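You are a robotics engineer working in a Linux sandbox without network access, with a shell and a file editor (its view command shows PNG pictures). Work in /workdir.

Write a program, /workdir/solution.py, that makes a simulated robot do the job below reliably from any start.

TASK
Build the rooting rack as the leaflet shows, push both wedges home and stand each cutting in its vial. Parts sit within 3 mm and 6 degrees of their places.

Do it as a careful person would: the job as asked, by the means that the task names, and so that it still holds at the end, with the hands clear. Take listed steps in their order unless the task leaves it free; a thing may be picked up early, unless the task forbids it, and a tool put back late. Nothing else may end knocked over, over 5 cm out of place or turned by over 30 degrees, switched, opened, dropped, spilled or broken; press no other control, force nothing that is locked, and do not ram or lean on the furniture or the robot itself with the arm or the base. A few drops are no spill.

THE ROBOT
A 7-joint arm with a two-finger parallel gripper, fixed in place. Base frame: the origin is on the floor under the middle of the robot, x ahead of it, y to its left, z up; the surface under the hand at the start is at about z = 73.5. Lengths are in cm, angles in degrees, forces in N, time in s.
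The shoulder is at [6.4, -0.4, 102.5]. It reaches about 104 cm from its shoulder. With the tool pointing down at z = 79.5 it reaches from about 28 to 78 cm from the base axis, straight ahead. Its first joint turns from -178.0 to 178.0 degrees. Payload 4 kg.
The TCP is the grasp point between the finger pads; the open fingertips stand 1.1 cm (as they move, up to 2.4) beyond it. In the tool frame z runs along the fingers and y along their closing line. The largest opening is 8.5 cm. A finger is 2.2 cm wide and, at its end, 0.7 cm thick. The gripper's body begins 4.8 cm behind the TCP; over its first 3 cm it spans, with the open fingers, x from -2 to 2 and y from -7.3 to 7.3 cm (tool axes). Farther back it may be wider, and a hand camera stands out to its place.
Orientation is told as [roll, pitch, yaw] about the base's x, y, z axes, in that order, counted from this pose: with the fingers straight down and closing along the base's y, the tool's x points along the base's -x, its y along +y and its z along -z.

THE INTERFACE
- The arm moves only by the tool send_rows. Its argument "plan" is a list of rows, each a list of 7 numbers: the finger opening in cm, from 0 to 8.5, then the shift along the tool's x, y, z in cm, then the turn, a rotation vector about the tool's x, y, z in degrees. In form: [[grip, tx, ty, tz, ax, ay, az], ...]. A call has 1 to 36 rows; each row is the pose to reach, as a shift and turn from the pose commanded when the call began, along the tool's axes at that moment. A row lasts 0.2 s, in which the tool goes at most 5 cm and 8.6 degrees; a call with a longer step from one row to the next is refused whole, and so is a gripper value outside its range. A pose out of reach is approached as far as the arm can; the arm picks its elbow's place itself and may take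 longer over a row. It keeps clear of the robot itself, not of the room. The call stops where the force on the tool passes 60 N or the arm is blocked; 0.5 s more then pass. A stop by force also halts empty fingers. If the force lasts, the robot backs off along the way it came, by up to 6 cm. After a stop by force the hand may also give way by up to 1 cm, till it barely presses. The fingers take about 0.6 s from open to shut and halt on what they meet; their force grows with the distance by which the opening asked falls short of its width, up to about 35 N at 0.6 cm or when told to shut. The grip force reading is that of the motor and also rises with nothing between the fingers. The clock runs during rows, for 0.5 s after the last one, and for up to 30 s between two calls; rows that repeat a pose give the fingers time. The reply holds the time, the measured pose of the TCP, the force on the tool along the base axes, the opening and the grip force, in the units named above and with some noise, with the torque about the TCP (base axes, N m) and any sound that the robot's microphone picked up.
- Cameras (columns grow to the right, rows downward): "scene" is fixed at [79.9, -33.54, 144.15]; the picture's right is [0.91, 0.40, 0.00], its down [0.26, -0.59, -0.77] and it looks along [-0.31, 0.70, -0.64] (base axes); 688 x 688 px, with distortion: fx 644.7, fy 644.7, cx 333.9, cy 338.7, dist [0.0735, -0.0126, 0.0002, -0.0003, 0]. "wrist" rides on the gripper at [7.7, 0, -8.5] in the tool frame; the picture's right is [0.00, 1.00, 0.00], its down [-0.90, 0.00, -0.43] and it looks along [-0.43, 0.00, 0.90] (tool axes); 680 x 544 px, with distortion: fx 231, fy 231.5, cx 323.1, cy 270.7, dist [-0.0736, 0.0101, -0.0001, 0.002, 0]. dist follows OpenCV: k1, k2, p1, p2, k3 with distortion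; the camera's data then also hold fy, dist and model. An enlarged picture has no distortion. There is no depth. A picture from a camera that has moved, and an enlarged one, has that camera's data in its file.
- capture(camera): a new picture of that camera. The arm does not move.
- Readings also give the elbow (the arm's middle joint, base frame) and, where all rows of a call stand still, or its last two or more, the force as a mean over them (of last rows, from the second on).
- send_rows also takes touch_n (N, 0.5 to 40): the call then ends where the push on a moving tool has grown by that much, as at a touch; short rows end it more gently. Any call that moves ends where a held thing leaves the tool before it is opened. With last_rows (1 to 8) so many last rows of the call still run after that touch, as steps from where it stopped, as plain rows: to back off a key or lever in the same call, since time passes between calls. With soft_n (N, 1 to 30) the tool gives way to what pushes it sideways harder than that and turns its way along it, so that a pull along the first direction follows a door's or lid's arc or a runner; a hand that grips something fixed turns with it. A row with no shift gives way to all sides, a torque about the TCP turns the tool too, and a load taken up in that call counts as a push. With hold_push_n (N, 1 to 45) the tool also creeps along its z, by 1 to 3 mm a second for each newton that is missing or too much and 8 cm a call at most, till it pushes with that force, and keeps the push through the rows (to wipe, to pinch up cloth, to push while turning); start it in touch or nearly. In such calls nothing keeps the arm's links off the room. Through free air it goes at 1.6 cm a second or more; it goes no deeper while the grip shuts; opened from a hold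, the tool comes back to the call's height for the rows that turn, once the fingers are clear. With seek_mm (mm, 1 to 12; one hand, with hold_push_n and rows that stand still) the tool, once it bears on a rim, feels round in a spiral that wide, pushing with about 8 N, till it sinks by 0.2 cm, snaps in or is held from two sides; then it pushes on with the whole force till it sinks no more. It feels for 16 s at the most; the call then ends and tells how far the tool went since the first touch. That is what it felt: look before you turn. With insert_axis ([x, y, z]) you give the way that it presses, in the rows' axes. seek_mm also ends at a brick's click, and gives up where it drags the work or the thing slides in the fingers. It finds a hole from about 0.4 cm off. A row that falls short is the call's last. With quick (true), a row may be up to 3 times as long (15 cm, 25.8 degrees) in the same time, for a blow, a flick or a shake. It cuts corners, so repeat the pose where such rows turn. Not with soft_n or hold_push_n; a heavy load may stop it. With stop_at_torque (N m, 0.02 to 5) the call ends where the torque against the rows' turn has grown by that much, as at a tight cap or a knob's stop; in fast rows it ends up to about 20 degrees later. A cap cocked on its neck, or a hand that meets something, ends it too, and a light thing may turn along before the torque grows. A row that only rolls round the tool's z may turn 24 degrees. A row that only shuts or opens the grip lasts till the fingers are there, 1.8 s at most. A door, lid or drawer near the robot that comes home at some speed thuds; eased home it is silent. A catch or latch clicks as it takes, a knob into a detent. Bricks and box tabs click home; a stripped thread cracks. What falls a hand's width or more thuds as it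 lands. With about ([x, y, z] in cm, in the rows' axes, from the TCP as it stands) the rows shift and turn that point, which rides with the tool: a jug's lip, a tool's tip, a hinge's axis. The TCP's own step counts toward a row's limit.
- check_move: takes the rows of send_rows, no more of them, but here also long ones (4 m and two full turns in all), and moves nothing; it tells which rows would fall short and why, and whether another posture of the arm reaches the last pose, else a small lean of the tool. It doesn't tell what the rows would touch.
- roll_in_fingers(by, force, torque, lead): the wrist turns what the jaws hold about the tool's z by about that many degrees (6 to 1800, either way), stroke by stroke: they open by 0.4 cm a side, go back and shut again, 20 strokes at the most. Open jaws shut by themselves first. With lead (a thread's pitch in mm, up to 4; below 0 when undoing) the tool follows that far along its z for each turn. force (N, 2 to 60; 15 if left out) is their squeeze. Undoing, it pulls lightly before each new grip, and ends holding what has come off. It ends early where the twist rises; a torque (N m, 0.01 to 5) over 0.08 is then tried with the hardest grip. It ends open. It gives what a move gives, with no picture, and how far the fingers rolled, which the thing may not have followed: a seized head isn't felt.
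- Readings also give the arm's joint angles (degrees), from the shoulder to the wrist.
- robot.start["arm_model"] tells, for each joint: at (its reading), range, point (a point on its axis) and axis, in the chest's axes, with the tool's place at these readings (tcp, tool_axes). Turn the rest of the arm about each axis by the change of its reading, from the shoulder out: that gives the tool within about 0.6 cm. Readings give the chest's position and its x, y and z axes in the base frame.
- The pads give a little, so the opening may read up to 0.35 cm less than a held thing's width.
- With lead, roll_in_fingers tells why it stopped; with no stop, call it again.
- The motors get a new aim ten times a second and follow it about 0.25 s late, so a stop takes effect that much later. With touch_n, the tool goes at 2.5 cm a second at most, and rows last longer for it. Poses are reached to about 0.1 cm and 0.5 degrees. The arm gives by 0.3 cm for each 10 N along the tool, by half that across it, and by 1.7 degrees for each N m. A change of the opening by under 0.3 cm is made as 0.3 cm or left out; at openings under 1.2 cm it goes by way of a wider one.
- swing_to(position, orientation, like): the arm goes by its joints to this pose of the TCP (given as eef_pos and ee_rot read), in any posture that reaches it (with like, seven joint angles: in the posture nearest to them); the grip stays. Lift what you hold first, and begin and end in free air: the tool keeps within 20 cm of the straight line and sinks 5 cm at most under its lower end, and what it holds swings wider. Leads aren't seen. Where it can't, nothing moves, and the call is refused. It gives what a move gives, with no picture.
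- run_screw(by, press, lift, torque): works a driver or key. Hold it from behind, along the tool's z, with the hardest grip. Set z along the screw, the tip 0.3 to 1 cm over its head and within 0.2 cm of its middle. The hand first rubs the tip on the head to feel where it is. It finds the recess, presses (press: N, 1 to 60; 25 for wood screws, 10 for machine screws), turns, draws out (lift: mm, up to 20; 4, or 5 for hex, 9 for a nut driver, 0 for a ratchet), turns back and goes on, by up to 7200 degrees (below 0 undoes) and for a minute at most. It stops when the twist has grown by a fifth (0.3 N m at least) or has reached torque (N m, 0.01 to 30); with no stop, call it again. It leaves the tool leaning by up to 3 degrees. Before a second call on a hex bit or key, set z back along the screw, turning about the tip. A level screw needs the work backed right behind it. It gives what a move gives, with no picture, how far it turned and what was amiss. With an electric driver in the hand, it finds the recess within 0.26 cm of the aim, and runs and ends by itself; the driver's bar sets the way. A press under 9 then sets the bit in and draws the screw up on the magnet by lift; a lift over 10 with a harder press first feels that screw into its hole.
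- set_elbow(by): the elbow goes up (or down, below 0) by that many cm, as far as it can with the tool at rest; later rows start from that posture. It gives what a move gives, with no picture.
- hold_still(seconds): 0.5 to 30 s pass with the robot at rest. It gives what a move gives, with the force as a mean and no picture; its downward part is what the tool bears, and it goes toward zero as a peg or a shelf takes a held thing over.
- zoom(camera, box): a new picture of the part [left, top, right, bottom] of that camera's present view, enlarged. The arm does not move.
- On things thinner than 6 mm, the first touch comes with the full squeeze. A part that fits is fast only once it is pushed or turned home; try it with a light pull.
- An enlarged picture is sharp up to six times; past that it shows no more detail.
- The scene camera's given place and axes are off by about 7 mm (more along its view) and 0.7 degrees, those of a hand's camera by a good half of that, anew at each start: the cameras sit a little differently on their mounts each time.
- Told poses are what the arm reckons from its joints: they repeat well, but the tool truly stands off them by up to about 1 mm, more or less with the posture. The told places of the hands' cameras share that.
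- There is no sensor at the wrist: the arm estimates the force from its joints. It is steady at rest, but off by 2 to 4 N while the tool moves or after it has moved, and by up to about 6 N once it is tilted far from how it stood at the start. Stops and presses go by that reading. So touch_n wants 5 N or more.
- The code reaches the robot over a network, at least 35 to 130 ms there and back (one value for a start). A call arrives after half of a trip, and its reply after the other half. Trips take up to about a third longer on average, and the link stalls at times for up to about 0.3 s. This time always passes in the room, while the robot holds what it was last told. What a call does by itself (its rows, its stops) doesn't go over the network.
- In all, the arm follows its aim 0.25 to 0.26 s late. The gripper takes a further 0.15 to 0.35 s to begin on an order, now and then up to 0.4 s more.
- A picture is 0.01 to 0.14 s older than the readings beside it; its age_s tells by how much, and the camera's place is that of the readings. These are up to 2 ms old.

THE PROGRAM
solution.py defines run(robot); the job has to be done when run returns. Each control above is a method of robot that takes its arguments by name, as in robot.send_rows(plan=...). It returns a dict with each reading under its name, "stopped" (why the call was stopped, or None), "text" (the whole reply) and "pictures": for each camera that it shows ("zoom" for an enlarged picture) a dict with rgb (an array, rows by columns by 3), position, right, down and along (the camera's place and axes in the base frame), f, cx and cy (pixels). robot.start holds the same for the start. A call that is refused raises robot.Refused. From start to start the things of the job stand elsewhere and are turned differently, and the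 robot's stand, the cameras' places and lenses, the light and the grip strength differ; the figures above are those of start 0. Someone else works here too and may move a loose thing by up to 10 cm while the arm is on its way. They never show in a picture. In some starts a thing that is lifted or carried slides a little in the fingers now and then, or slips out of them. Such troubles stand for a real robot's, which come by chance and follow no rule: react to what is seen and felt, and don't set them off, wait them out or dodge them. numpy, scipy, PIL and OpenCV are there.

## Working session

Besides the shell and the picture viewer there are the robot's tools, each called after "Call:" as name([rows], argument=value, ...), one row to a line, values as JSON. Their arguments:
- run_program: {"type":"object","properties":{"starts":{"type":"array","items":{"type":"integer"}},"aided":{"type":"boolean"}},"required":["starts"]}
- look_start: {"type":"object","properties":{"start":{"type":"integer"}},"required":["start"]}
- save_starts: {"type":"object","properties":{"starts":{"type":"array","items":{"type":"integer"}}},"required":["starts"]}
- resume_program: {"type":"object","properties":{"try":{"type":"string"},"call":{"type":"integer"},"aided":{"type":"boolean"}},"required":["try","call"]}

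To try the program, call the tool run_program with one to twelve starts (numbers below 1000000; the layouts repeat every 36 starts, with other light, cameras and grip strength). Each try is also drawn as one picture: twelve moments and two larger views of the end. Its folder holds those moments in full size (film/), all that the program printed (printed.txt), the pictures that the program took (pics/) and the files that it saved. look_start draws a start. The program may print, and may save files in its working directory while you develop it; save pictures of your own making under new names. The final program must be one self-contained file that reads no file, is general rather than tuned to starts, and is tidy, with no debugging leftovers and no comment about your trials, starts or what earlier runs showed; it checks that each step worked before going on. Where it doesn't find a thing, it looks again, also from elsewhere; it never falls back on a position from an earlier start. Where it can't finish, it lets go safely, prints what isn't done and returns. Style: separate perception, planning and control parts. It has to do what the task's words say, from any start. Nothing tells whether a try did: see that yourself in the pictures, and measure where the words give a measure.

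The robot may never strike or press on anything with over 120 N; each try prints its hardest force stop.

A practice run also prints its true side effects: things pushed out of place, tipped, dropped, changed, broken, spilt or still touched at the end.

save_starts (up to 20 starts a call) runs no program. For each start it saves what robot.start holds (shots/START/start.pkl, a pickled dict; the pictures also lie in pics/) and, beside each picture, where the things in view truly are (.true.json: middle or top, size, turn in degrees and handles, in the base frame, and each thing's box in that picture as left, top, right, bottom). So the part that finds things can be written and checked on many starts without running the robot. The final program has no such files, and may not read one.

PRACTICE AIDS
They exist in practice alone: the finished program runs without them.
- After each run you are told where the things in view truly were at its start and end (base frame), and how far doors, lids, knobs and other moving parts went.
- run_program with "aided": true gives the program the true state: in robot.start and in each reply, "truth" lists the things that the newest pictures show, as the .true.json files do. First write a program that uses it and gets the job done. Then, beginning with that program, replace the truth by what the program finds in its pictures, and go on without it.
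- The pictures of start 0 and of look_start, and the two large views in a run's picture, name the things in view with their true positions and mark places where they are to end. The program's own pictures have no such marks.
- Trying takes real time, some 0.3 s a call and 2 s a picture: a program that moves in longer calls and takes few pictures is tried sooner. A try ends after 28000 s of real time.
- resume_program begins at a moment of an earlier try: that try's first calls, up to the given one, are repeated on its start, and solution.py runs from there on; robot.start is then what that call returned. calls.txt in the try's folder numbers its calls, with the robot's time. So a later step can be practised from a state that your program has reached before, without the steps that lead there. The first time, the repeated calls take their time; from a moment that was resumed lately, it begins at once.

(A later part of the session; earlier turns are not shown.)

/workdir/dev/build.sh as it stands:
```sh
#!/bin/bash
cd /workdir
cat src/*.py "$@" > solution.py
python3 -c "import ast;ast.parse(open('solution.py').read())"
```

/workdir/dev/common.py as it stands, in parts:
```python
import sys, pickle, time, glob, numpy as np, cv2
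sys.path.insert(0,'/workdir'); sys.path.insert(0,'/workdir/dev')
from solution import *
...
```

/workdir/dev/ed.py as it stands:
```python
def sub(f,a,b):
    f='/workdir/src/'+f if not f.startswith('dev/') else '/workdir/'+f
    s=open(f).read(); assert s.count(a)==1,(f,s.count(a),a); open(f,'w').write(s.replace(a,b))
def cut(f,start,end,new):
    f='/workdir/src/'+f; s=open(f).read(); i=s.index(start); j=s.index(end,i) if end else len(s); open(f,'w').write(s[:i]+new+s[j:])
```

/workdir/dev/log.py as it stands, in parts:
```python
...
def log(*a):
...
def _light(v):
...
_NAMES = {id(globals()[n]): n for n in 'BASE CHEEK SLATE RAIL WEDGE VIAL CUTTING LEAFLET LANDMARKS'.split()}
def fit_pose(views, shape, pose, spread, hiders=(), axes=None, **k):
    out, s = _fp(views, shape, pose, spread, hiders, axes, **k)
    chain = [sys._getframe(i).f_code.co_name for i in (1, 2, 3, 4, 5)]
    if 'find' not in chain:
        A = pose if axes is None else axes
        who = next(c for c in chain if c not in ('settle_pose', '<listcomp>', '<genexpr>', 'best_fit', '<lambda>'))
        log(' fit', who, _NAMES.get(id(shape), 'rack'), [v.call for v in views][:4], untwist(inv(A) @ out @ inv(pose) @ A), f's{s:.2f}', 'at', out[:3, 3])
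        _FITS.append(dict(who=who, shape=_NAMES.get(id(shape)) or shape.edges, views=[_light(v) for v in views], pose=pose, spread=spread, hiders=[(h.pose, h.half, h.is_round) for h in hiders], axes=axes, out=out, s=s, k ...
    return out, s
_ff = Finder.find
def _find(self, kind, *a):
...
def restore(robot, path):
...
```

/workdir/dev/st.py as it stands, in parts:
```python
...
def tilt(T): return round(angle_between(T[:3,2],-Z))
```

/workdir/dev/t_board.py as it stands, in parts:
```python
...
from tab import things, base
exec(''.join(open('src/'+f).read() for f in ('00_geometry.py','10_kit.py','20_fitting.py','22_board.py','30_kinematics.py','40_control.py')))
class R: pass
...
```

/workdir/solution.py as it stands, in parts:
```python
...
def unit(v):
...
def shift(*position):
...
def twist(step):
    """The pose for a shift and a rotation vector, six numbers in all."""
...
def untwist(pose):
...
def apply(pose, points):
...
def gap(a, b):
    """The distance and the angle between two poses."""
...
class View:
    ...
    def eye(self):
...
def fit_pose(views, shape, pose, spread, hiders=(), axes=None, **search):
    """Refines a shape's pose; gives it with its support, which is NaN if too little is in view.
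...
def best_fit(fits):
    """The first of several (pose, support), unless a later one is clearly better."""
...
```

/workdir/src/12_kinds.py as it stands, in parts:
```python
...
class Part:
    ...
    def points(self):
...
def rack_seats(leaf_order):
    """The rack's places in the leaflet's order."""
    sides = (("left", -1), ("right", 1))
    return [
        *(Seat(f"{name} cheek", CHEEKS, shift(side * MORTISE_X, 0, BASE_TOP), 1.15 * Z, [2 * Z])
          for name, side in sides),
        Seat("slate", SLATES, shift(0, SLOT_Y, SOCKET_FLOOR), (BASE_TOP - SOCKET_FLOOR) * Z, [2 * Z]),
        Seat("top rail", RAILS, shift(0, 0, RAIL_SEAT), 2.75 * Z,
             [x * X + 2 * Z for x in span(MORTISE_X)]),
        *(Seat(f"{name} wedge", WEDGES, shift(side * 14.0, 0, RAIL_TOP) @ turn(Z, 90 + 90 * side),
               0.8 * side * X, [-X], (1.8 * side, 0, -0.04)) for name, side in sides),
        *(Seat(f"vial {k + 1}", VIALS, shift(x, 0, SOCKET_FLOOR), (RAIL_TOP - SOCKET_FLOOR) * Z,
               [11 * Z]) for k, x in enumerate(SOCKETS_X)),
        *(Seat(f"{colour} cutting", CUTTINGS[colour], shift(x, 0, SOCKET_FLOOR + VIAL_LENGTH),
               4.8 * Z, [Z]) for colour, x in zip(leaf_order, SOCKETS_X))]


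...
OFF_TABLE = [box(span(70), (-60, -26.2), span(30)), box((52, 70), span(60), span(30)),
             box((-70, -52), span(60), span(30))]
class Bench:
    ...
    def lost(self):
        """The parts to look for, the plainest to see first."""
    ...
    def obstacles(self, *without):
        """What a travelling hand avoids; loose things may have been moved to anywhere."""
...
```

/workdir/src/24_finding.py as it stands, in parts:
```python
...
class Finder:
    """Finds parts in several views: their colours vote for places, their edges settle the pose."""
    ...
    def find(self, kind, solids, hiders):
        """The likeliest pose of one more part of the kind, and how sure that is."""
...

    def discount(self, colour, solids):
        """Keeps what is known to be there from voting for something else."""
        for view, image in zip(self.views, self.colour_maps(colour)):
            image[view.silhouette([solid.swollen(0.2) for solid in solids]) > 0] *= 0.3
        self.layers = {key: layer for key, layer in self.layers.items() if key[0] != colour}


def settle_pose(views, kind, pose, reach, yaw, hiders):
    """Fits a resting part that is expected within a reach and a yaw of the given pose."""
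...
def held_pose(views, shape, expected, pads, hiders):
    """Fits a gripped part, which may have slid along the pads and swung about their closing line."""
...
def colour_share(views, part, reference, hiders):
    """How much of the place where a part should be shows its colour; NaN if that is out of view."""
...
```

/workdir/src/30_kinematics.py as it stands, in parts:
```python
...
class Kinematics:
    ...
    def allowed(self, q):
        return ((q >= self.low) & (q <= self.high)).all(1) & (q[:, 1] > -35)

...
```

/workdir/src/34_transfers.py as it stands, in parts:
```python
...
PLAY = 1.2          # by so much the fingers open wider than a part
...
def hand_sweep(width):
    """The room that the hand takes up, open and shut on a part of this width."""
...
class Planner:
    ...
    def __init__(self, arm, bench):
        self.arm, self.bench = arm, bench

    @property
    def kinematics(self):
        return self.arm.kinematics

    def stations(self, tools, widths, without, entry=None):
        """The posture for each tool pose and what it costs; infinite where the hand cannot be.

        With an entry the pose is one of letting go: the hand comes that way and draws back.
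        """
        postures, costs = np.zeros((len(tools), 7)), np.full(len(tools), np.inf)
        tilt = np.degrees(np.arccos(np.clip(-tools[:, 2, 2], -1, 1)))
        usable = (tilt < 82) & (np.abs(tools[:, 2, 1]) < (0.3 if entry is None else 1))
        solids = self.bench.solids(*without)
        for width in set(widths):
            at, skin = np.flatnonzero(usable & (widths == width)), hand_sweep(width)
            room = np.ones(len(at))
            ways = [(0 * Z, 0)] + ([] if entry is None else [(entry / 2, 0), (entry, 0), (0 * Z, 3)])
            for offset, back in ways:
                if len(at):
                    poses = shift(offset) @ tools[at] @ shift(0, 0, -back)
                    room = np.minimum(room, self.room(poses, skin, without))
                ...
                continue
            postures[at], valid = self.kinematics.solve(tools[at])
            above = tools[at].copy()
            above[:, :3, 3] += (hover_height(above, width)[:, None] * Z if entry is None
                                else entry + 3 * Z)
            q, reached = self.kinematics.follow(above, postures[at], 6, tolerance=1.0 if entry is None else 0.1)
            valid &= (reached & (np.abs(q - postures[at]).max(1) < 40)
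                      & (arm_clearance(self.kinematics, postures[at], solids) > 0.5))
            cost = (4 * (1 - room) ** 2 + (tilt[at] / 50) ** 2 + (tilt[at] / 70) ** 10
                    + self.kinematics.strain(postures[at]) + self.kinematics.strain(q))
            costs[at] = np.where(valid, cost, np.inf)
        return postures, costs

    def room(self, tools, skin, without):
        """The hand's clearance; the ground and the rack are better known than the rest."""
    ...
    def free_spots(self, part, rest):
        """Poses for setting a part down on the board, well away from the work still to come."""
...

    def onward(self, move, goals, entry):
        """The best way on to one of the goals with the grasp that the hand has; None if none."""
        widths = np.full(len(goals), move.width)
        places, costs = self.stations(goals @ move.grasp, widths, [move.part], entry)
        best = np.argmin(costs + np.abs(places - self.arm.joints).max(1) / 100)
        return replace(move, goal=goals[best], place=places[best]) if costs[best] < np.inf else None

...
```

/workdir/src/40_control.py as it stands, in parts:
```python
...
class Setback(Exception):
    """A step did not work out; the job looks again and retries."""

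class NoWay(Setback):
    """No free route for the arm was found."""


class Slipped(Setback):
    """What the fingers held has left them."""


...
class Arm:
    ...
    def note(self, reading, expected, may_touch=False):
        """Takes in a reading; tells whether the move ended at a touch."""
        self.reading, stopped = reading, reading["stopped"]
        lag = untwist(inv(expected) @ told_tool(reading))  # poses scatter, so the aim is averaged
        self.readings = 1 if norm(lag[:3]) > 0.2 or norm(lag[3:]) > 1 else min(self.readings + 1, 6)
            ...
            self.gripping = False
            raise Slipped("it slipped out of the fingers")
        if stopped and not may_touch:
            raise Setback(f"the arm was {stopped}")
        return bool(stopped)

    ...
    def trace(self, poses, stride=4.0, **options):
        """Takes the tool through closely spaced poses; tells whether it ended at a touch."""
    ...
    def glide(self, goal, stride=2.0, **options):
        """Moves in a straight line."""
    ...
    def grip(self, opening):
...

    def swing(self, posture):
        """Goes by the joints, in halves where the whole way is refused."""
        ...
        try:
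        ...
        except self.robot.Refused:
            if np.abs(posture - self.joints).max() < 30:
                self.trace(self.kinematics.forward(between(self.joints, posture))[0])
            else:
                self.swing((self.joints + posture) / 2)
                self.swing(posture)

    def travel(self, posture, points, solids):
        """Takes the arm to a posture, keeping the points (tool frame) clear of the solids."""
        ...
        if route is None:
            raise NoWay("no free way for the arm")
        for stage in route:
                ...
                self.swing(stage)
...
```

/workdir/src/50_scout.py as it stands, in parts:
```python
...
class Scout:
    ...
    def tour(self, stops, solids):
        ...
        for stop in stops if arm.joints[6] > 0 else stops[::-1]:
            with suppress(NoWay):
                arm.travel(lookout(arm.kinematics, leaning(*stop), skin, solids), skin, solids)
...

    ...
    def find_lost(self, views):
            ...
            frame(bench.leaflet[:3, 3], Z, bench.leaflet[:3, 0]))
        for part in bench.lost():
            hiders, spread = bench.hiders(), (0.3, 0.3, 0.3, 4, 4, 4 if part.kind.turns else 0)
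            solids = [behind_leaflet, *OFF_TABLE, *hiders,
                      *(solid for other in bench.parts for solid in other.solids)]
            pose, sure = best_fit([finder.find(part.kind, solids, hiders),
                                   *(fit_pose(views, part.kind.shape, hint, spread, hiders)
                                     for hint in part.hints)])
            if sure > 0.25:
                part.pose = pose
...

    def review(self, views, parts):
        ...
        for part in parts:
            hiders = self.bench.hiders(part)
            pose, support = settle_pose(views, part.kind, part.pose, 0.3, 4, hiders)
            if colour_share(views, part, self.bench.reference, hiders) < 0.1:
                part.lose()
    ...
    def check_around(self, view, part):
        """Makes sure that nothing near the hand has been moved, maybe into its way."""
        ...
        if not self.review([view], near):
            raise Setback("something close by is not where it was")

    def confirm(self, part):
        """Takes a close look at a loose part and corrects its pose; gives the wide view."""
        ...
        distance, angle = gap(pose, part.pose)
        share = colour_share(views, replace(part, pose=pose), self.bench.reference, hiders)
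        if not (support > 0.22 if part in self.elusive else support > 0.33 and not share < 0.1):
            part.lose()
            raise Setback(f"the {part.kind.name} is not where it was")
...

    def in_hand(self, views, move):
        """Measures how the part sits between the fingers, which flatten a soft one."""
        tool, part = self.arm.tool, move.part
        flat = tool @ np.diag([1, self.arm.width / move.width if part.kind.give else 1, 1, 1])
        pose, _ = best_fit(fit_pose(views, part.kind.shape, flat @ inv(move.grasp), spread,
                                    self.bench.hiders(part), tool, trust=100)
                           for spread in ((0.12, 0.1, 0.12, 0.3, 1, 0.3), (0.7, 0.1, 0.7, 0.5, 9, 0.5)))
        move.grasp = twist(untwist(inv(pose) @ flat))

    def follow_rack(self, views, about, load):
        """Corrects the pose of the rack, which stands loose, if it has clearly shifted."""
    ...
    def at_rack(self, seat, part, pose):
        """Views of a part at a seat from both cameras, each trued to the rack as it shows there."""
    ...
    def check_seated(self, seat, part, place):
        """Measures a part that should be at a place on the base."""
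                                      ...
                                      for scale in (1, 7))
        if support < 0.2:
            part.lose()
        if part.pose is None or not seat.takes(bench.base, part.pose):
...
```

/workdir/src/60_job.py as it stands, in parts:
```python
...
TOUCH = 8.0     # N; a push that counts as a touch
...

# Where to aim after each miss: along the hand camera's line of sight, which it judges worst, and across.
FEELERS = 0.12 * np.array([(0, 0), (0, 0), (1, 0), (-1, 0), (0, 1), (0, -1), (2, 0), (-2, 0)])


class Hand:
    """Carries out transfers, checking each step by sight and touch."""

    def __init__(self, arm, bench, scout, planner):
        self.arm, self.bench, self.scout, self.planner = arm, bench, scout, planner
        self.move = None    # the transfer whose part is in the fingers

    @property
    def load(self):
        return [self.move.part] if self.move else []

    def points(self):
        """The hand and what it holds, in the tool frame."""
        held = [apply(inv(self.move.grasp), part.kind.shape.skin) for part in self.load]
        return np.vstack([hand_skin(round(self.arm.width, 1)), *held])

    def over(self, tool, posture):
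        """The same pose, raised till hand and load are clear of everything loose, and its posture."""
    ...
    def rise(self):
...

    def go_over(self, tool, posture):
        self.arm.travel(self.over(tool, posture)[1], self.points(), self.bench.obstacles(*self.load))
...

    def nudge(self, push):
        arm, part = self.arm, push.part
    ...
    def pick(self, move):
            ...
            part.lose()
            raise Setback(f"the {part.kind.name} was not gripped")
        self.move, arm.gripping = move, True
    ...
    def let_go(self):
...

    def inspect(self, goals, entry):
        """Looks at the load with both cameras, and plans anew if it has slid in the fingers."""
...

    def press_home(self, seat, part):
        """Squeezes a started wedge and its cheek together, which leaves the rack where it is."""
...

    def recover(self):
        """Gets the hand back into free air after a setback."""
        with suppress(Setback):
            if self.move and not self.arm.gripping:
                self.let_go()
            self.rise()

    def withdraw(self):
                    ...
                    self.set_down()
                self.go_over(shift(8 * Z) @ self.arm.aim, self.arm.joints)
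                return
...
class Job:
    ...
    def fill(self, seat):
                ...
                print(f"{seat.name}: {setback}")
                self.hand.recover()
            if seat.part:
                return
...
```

```bash
cd /workdir; cat > /tmp/e.py <<'EOF'
import sys; sys.path.insert(0,'/workdir/dev')
from ed import *
# kinematics
sub('30_kinematics.py','''        return ((q >= self.low) & (q <= self.high)).all(1) & (q[:, 1] > -35)''',
'''        in_front = (np.abs(q[:, 0]) < 118) & (q[:, 1] > -35)  # the robot's own body is behind
        return ((q >= self.low) & (q <= self.high)).all(1) & in_front''')
# seats
sub('12_kinds.py','''0.8 * side * X, [-X], (1.8 * side, 0, -0.04))''','''0.9 * side * X, [-X], 1.7 * side * X)''')
# planner
sub('34_transfers.py','''        self.arm, self.bench = arm, bench

    @property
    def kinematics''','''        self.arm, self.bench = arm, bench
        self.shunned = []   # tool poses at which the hand has been hindered

    @property
    def kinematics''')
sub('34_transfers.py','''        usable = (tilt < 82) & (np.abs(tools[:, 2, 1]) < (0.3 if entry is None else 1))
''','''        mishaps = sum(((np.abs(tools - pose) < (0.25, 0.25, 0.25, 1.5)).all((1, 2))
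                       for pose in self.shunned), np.zeros(len(tools)))
        usable = (tilt < 82) & (np.abs(tools[:, 2, 1]) < (0.3 if entry is None else 1)) & (mishaps < 3)
''')
sub('34_transfers.py','''+ (tilt[at] / 70) ** 10
''','''+ (tilt[at] / 70) ** 10 + 2 * mishaps[at]
''')
# control
sub('40_control.py','''class NoWay(Setback):
    """No free route for the arm was found."""


class Slipped(Setback):
    """What the fingers held has left them."""
''','''class Hindered(Setback):
    """The hand could not get to where it was meant to go."""
''')
sub('40_control.py','raise Slipped(','raise Setback(')
sub('40_control.py','raise Setback(f"the arm was {stopped}")','raise Hindered(f"the arm was {stopped}")')
sub('40_control.py','raise NoWay(','raise Hindered(')
sub('40_control.py','def swing(self, posture):','def swing(self, posture, splits=3):')
sub('40_control.py','''            if np.abs(posture - self.joints).max() < 30:''','''            if np.abs(posture - self.joints).max() < 30 or not splits:''')
sub('40_control.py','''                self.swing((self.joints + posture) / 2)
                self.swing(posture)''','''                self.swing((self.joints + posture) / 2, splits - 1)
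                self.swing(posture, splits - 1)''')
# scout
sub('50_scout.py','suppress(NoWay)','suppress(Hindered)')
cut('50_scout.py','''        for part in bench.lost():
            hiders, spread''','''            if sure > 0.25:''','''        for part in bench.lost():
            hiders = bench.hiders()
            solids = [behind_leaflet, *OFF_TABLE, *hiders,
                      *(solid for other in bench.parts for solid in other.solids)]
            pose, sure = best_fit([finder.find(part.kind, solids, hiders),
                                   *(finder.near(part.kind, hint, hiders) for hint in part.hints)])
''')
sub('24_finding.py','''    def discount(self''','''    def near(self, kind, pose, hiders):
        """The same for a part that may be close to a given pose, resting or not."""
        spread = 0.3, 0.3, 0.3, 4, 4, 4 if kind.turns else 0
        pose, support = fit_pose(self.views, kind.shape, pose, spread, hiders)
        share = colour_share(self.views, Part(kind, pose), self.reference, hiders)
        return pose, support * (0.6 if share < 0.1 else 1)

    def discount(self''')
sub('50_scout.py','''            hiders = self.bench.hiders(part)
            pose, support = settle_pose(views, part.kind, part.pose, 0.3, 4, hiders)
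            if colour_share(views, part, self.bench.reference, hiders) < 0.1:''','''            if colour_share(views, part, self.bench.reference, self.bench.hiders(part)) < 0.1:''')
sub('50_scout.py','''    def confirm(self, part):''','''    def bears_out(self, views, part, pose, support):
        """Whether edges and colour agree, as far as they are in view, that the part is there."""
        if part in self.elusive:
            return not support < 0.22
        share = colour_share(views, Part(part.kind, pose), self.bench.reference, self.bench.hiders(part))
        return not (support < 0.33 or share < 0.1)

    def confirm(self, part):''')
sub('50_scout.py','''        share = colour_share(views, replace(part, pose=pose), self.bench.reference, hiders)
        if not (support > 0.22 if part in self.elusive else support > 0.33 and not share < 0.1):
''','''        if not self.bears_out(views, part, pose, support):
''')
cut('50_scout.py','    def in_hand(','    def follow_rack(','''    def in_hand(self, views, move):
        """Measures how the part sits between the fingers; tells whether it could be made out."""
        tool, part = self.arm.tool, move.part
        flattened = tool @ np.diag([1, self.arm.width / move.width if part.kind.give else 1, 1, 1])
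        pose, support = held_pose(views, part.kind.shape, flattened @ inv(move.grasp),
                                  tool @ shift(1.3 * Z), self.bench.hiders(part))
        move.grasp = twist(untwist(inv(pose) @ flattened))
        return not support < 0.3

''')
sub('50_scout.py','''        if support < 0.2:
''','''        if not self.bears_out(views, part, part.pose, support):
''')
# hand
cut('60_job.py','# Where to aim after','class Hand:','''# Where to aim after each miss: along the hand camera's line of sight, which it judges worst,
# and across it.
FEELERS = 0.12 * np.array([(0, 0), (0, 0), (1, 0), (-1, 0), (0, 1), (0, -1)])


def feed_path(entry, left):
    """The offsets from its goal that a part passes on its way into a seat."""
    length, out = norm(entry), unit(entry)
    to_go = [min(left + 0.4, length + 0.3)]
    if out[2]:
        while to_go[-1] > -0.08:
            is_free = 1.6 < to_go[-1] < length - 0.5
            to_go.append(max(-0.08, to_go[-1] - (0.4 if is_free else 0.12)))
        return np.outer(to_go, out)
    # A wedge that rubs drags the loose rack along, so it is rocked up and down through its play.
    rows = np.arange(29)
    rocking = 0.05 + 0.1 * np.cos(np.pi * rows / 3) * np.minimum(1, (28 - rows) / 5)
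    return np.outer(to_go[0] * np.maximum(0, 1 - rows / 21), out) + np.outer(rocking, Z)


''')
sub('60_job.py','''        self.move = None    # the transfer whose part is in the fingers
''','''        self.move = None            # the transfer whose part is in the fingers
        self.target = np.eye(4)     # the tool pose that the hand is making for
''')
cut('60_job.py','    def go_over(','    def nudge(','''    def go_over(self, tool, posture, offset=0 * Z):
        self.target = tool
        posture = self.over(shift(offset) @ tool, posture)[1]
        self.arm.travel(posture, self.points(), self.bench.obstacles(*self.load))

    def lower(self, tool):
        """Goes straight to a pose near things; nothing should be met on the way."""
        if self.arm.glide(tool, touch_n=TOUCH) or gap(self.arm.tool, tool)[0] > 0.5:
            raise Hindered("the hand was held up")

    def reach(self, part, grasp, width, posture):
        """Brings the hand to a pose given in a part's frame, looking at the part on the way."""
        def tool():
            if self.planner.room((part.pose @ grasp)[None], hand_sweep(width), [part])[0] < 0.06:
                raise Setback(f"no room for the fingers at the {part.kind.name}")
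            return part.pose @ grasp

        self.arm.grip(width and width + PLAY)
        self.go_over(part.pose @ grasp, posture, 3.5 * Z)
        self.scout.check_around(self.scout.confirm(part), part)
        if self.arm.tool[2, 3] > tool()[2, 3] + 5:
            self.lower(shift(2.5 * Z) @ tool())
            self.scout.confirm(part)
        self.lower(tool())

''')
sub('60_job.py','''raise Setback(f"the {part.kind.name} was not gripped")''','''raise Hindered(f"the {part.kind.name} was not gripped")''')
cut('60_job.py','    def inspect(','    def press_home(','''    def replan(self):
        """Finds a way on with the grasp that the hand has, or else a way of putting the load down."""
        self.move = self.planner.onward(self.move) or self.planner.retreat(self.move) or self.move

    def give_back(self, reason):
        self.move = self.planner.retreat(self.move) or self.move
        raise Setback(f"the {self.move.part.kind.name} {reason}")

    def measure(self, views):
        """Finds the load in the views, and plans anew if it has slid in the fingers."""
        move, before = self.move, self.move.grasp
        if not self.scout.in_hand(views, move) and move.seat:
            self.give_back("cannot be made out in the fingers")
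        distance, angle = gap(before, move.grasp)
        if distance > 0.5 or angle > 4:
            self.replan()
            raise Setback(f"the {move.part.kind.name} has slid in the fingers")

    def inspect(self):
        region = [apply(self.arm.tool @ inv(self.move.grasp), self.move.part.kind.shape.skin)]
        self.measure(self.scout.sight(region) + self.scout.sight(region, "scene")[1:])

    def set_down(self):
        arm, move = self.arm, self.move
        self.go_over(move.goal @ move.grasp, move.place)
        self.inspect()
        self.lower(shift(2.0 * Z) @ move.goal @ move.grasp)
        arm.glide(move.goal @ move.grasp, 0.2, touch_n=6)
        self.let_go()
        move.part.pose = move.goal
        self.rise()

    def gauge(self, place):
        """Measures the load at its seat; gives how far it has to go, and where it is seen from."""
        arm, move = self.arm, self.move
        views = self.scout.at_rack(move.seat, move.part, arm.tool @ inv(move.grasp))
        self.measure(views)
        offset = (inv(self.bench.base) @ arm.tool @ inv(move.grasp) - place)[:3, 3]
        return offset @ unit(move.seat.entry), views[0].eye - arm.tool[:3, 3]

    def slide_in(self, place):
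        """Feeds the load into its seat, by sight and till a touch; tells whether it went in."""
        arm, move, entry = self.arm, self.move, self.move.seat.entry
        out = unit(entry)

        def tool_at(offset):
            return self.bench.base @ shift(offset) @ place @ move.grasp

        ready = entry + 0.8 * out + 0.25 * Z
        self.lower(tool_at(ready))
        left, sight = self.gauge(place)
        for feeler in FEELERS:
            across = unit(np.cross(out, sight))
            path = feed_path(entry, left) + feeler @ [np.cross(out, across), across]
            arm.glide(tool_at(path[0]), 0.5)
            arm.trace(map(tool_at, path[1:]), touch_n=6)
            left, _ = self.gauge(place)
            if left < 0.6:
                return True
            if not out[2]:  # pushed from the side, the rack leans away unfelt, and has to come back
                arm.trace([shift(0.2 * Z) @ arm.aim] * 2)
                arm.glide(tool_at(ready + 0.6 * out), 0.3)
                left, _ = self.gauge(place)
        arm.glide(tool_at(ready), 0.5)
        return False

    def fit(self):
        """Takes the load to its seat and lets go of it there."""
        move, seat, part = self.move, self.move.seat, self.move.part
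        place = inv(self.bench.base) @ move.goal
        part.hints = part.hints[0], move.goal
        self.go_over(move.goal @ move.grasp, move.place, seat.entry + Z)
        self.inspect()
        if not self.slide_in(place):
            self.give_back("would not go in")
        self.let_go()
        self.scout.check_seated(seat, part, place)
        self.rise()

''')
sub('60_job.py','''    def recover(self):
        """Gets the hand back into free air after a setback."""
        with suppress(Setback):
            if self.move and not self.arm.gripping:
                self.let_go()
            self.rise()
''','''    def recover(self, setback=None):
        """Gets the hand back into free air after a setback, and steers clear of the same again."""
        with suppress(Setback):
            if self.move and not self.arm.gripping:
                self.let_go()
            self.rise()
        if isinstance(setback, Hindered):
            self.planner.shunned.append(self.target)
            if self.move:
                self.replan()
''')
sub('60_job.py','''self.go_over(shift(8 * Z) @ self.arm.aim, self.arm.joints)''','''self.go_over(self.arm.aim, self.arm.joints, 8 * Z)''')
sub('60_job.py','''                self.hand.recover()
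            if seat.part''','''                self.hand.recover(setback)
            if seat.part''')
cut('34_transfers.py','    def onward(',None,'''    def onward(self, move, goals=None):
        """The best way on with the grasp that the hand has; None if there is none."""
        if goals is None:
            goals = move.seat.goals(self.bench.base) if move.seat else move.goal[None]
        places, costs = self.stations(goals @ move.grasp, np.full(len(goals), move.width), [move.part],
                                      move.seat.entry if move.seat else Z)
        best = np.argmin(costs + np.abs(places - self.arm.joints).max(1) / 100)
        return replace(move, goal=goals[best], place=places[best]) if costs[best] < np.inf else None

    def retreat(self, move):
        """A way of putting down the part in the hand; None if there is none."""
        spots = np.concatenate([self.free_spots(move.part, rest) for rest in move.part.kind.rests])
        return self.onward(replace(move, seat=None), spots) if len(spots) else None


''')
EOF
python3 /tmp/e.py; dev/build.sh; grep -n "NoWay\|Slipped" solution.py; grep -n "def take" -A4 solution.py
```

```text
441:    def takes(self, base, pose):
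442-        distance, angle = self.miss(base, pose)
443-        return distance < 0.35 + 1.25 * norm(self.short) and angle < 6
444-
445-
--
860:        def taken(level):
861-            points = (self.ground + level * Z).reshape(-1, 1, 3)
862-            return clearance(points, solids, 0.3).reshape(self.ground.shape[:2]) < 0.2
863-
864-        best = []
```

```bash
cd /workdir; cat > /tmp/e.py <<'EOF'
import sys; sys.path.insert(0,'/workdir/dev')
from ed import *
sub('12_kinds.py','0.35 + 1.25 * norm','0.35 + 1.35 * norm')
cut('60_job.py','    def slide_in(','    def press_home(','''    def back_out(self, entry):
        """Draws the load back from its seat; a wedge is first lifted off the rail."""
        lifted = shift(0.2 * Z) @ self.arm.aim
        self.arm.trace([lifted, lifted])
        self.arm.glide(shift(2.0 * unit(entry)) @ lifted, 0.3)

    def slide_in(self, place):
        """Feeds the load into its seat, by sight and till a touch."""
        arm, move, entry = self.arm, self.move, self.move.seat.entry
        out = unit(entry)

        def tool_at(offset):
            return self.bench.base @ shift(offset) @ place @ move.grasp

        self.lower(tool_at(entry + 0.8 * out + 0.25 * Z))
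        left, sight = self.gauge(place)
        try:
            for feeler in FEELERS:
                across = unit(np.cross(out, sight))
                path = feed_path(entry, left) + feeler @ [np.cross(out, across), across]
                arm.glide(tool_at(path[0]), 0.5)
                arm.trace(map(tool_at, path[1:]), touch_n=6)
                left, _ = self.gauge(place)
                if left < 0.6:
                    return
                if not out[2]:  # pushed from the side, the rack leans unfelt and has to come back
                    self.back_out(entry)
                    left, _ = self.gauge(place)
            self.give_back("would not go in")
        except Setback:
            if arm.gripping and left < norm(entry) + 0.6:
                self.back_out(entry)
            raise

    def fit(self):
        """Takes the load to its seat and lets go of it there."""
        move, seat, part = self.move, self.move.seat, self.move.part
        place = inv(self.bench.base) @ move.goal
        part.hints = part.hints[0], move.goal
        self.go_over(move.goal @ move.grasp, move.place, seat.entry + Z)
        self.inspect()
        self.slide_in(place)
        self.let_go()
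        self.scout.check_seated(seat, part, place)
        self.rise()

''')
sub('60_job.py','if arm.gripping and left < norm(entry) + 0.6:','if arm.gripping:')
sub('dev/log.py',"""    if 'find' not in chain:""","""    if 'find' not in chain and 'held_pose' not in chain:""")
sub('dev/log.py',"""_ff = Finder.find""","""_hp = held_pose
def held_pose(views, shape, pose, A, hiders):
    out, s = _hp(views, shape, pose, A, hiders)
    log(' held', _NAMES.get(id(shape)), [v.call for v in views][:4], untwist(inv(A) @ out @ inv(pose) @ A), f's{s:.2f}', 'at', out[:3, 3])
    _FITS.append(dict(who='in_hand', shape=_NAMES.get(id(shape)), views=[_light(v) for v in views], pose=pose, spread=None, hiders=[(h.pose, h.half, h.is_round) for h in hiders], axes=A, out=out, s=s, k={}))
    return out, s
_ff = Finder.find""")
EOF
python3 /tmp/e.py; cat > exp/r.py <<'EOF'

def main(robot):
    job = restore(robot, '/workdir/runs/024_start1/state240.pkl'); job.fill(job.seats[5])
EOF
dev/build.sh dev/log.py exp/r.py; cat dev/brief.sh
```

```text
#!/bin/bash
# key lines of runs' logs
for r in "$@"; do echo "== $r"; grep -E '^#[0-9]+ (PRINT|REFUSED)|heard|SEATED.*False|left the tool' runs/$r/log.txt | cut -c1-${W:-170}; done
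```

Call:
resume_program(try="024_start1", call=240)

```text
start 1: the program ran to its end; ended at 387 s after 45 calls; force stops 0; side effects: none; picture: runs/028_start1/film.png
truly, at the start (base frame, cm): side cheek middle [54.6, 6.0, 79.6], turned -90.0 degrees; locking wedge middle [51.6, 18.6, 75.4], turned -178.0 degrees; side cheek middle [54.7, -39.0, 79.6], turned -90.0 degrees; locking wedge middle [56.2, -42.7, 75.4], turned -164.0 degrees; top rail middle [35.7, -16.5, 76.1], turned -90.0 degrees; rooting vial middle [31.1, 11.1, 79.9], turned -141.0 degrees; tradescantia cutting middle [34.7, -45.6, 75.7], turned 115.0 degrees; rooting vial middle [45.4, 23.7, 79.9], turned 136.0 degrees; pothos cutting middle [39.1, -58.0, 75.7], turned 22.0 degrees; rooting vial middle [69.1, 13.8, 74.9], turned 89.0 degrees; coleus cutting middle [46.9, -55.7, 75.8], turned -86.0 degrees; rooting vial middle [42.4, -17.2, 79.9], turned -109.0 degrees; philodendron cutting middle [50.2, -48.3, 75.8], turned -1.0 degrees; slate sign middle [55.6, 17.0, 76.8], turned -90.0 degrees; work board middle [45.9, -16.5, 76.6], turned -90.0 degrees
truly, at the end (base frame, cm): side cheek middle [53.2, -2.7, 80.2], turned -90.0 degrees; locking wedge middle [53.2, -2.5, 84.4], turned -90.0 degrees; side cheek middle [53.2, -30.3, 80.2], turned -90.0 degrees; locking wedge middle [53.2, -30.5, 84.4], turned 90.0 degrees; top rail middle [53.2, -16.5, 82.9], turned -90.0 degrees; rooting vial middle [31.1, 11.1, 79.9], turned -141.0 degrees; tradescantia cutting middle [34.7, -45.6, 75.7], turned 115.0 degrees; rooting vial middle [45.4, 23.7, 79.9], turned 136.0 degrees; pothos cutting middle [39.1, -58.0, 75.7], turned 22.0 degrees; rooting vial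 middle [69.1, 13.8, 74.9], turned 89.0 degrees; coleus cutting middle [46.9, -55.7, 75.8], turned -86.0 degrees; rooting vial middle [42.4, -17.2, 79.9], turned -109.0 degrees; philodendron cutting middle [50.2, -48.3, 75.8], turned -1.0 degrees; slate sign middle [49.7, -16.5, 77.2], turned -90.0 degrees; rooting rack base middle [53.2, -16.5, 75.4], turned -90.0 degrees; work board middle [45.9, -16.5, 76.6], turned -90.0 degrees
calls 285 real 295 t 386.1
```

```bash
cd /workdir; grep -v "captu\|zoom\|at_rack\|review" runs/028_start1/log.txt | cut -c1-170 | sed -n 14,60p
```

```text
#250   send_ n3  t343 [ 13.4  -16.98   4.41] F [ 0.2 -1.  -1.2] g 1.21 21.3 
#251   send_ n4  t344 [ 13.42 -16.95  15.39] F [-1.  -1.5 -1.1] g 1.21 21.0 
#252   swing n0  t352 [18.34  0.01 15.32] F [-0.1 -1.7 -1.9] g 1.21 21.0 
#256  held WEDGE [253, 254, 256] [ 0.02  0.03 -0.04 -0.   -0.08 -0.02] s0.59 at [16.6  -0.03 12.54]
#257   send_ n2 {'touch_n': 8.0} t355 [19.13  0.01 12.05] F [-0.8 -0.6  0.5] g 1.21 21.1 
#261  fit follow_rack rack [258, 259, 261] [-0.08 -0.04  0.    0.    0.    0.05] s0.58 at [0.08 0.02 0.  ]
#261  fit follow_rack rack [258, 259, 261] [-0.09 -0.04  0.    0.    0.    0.06] s0.58 at [0.09 0.02 0.  ]
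#261  held WEDGE [258, 259, 261] [ 0.02 -0.04  0.05  0.    0.18  0.  ] s0.54 at [17.41  0.02  9.22]
#262   send_ n2  t358 [18.65  0.03 12.  ] F [-1.1 -1.7 -0.2] g 1.21 20.9 
#263   send_ n28 {'touch_n': 6} t364 [17.4  -0.03 11.88] F [ 0.1 -1.  -1.8] g 1.21 20.9 
#267  fit follow_rack rack [264, 265, 267] [-0.07 -0.07  0.    0.    0.    0.14] s0.67 at [0.07 0.04 0.  ]
#267  fit follow_rack rack [264, 265, 267] [-0.07 -0.07  0.    0.    0.    0.15] s0.67 at [0.07 0.04 0.  ]
#267  held WEDGE [264, 265, 267] [-0.01  0.01 -0.   -0.   -0.01 -0.  ] s0.55 at [15.67 -0.03  9.05]
#268   send_ n1  t366 [17.4  -0.03 11.88] F [ 0.2 -1.1 -1.8] g 2.39 0.0 
#269   send_ n3  t368 [17.38 -0.02 14.91] F [-0.8 -2.  -0.8] g 2.39 0.1 
#273  fit follow_rack rack [270, 271, 273] [-0.01 -0.04  0.    0.    0.   -0.05] s0.62 at [0.01 0.05 0.  ]
#273  fit follow_rack rack [270, 271, 273] [-0.06 -0.06  0.    0.    0.    0.09] s0.63 at [0.06 0.04 0.  ]
#273  fit check_seated WEDGE [270, 271, 273] [ 0.02  0.04 -0.   -0.05  0.03 -0.04] s0.62 at [15.68 -0.04  9.  ]
#273  fit check_seated WEDGE [270, 271, 273] [ 0.06  0.03 -0.04 -0.36  0.11 -0.01] s0.69 at [15.64 -0.03  8.96]
#273  share bears_out wedge 0.74
#273 SEATED right wedge [1.64 0.38]
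#274   send_ n1  t369 [17.38 -0.02 14.87] F [-0.9 -2.  -1. ] g 2.39 0.1 
#274 STEP right wedge real 280
#275   send_ n1  t370 [17.38 -0.02 14.87] F [-0.9 -2.1 -1. ] g 5.92 0.1 
#276   swing n0  t375 [14.66 -0.03 14.37] F [-1.1 -1.8 -0.6] g 5.92 0.0 
#277   send_ n2 {'touch_n': 8.0} t377 [15.56 -0.02 12.3 ] F [ 0.2 -1.1 -0.1] g 5.92 0.1 
#278   send_ n5  t378 [14.72  0.03 12.31] F [-0.1 -1.7 -0.8] g 5.92 0.1 
#279   send_ n1  t384 [14.73  0.03 12.32] F [-0.3 -1.6 -0.6] g 3.01 21.5 
#280   send_ n1  t385 [14.73  0.03 12.32] F [-0.1 -1.8 -0.7] g 4.19 0.1 
#281   send_ n1  t386 [14.71  0.   14.77] F [-0.9 -1.3 -1.5] g 4.19 0.1 
#285  fit follow_rack rack [282, 283, 285] [-0.03 -0.05  0.    0.    0.    0.02] s0.68 at [0.03 0.05 0.  ]
#285  fit follow_rack rack [282, 283, 285] [-0.03 -0.05  0.    0.    0.    0.02] s0.68 at [0.03 0.05 0.  ]
#285  fit check_seated WEDGE [282, 283, 285] [ 0.01  0.02 -0.01 -0.01  0.03  0.04] s0.62 at [13.99 -0.02  8.99]
#285  fit check_seated WEDGE [282, 283, 285] [ 0.02  0.03 -0.04 -0.72 -0.6   0.33] s0.66 at [13.98 -0.03  8.96]
#285  share bears_out wedge 0.77
#285 SEATED right wedge [0.03 0.05]
#285 PRINT calls 285 real 295 t 386.1
```

```bash
cd /workdir; dev/build.sh dev/log.py
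```

```text
(no output)
```

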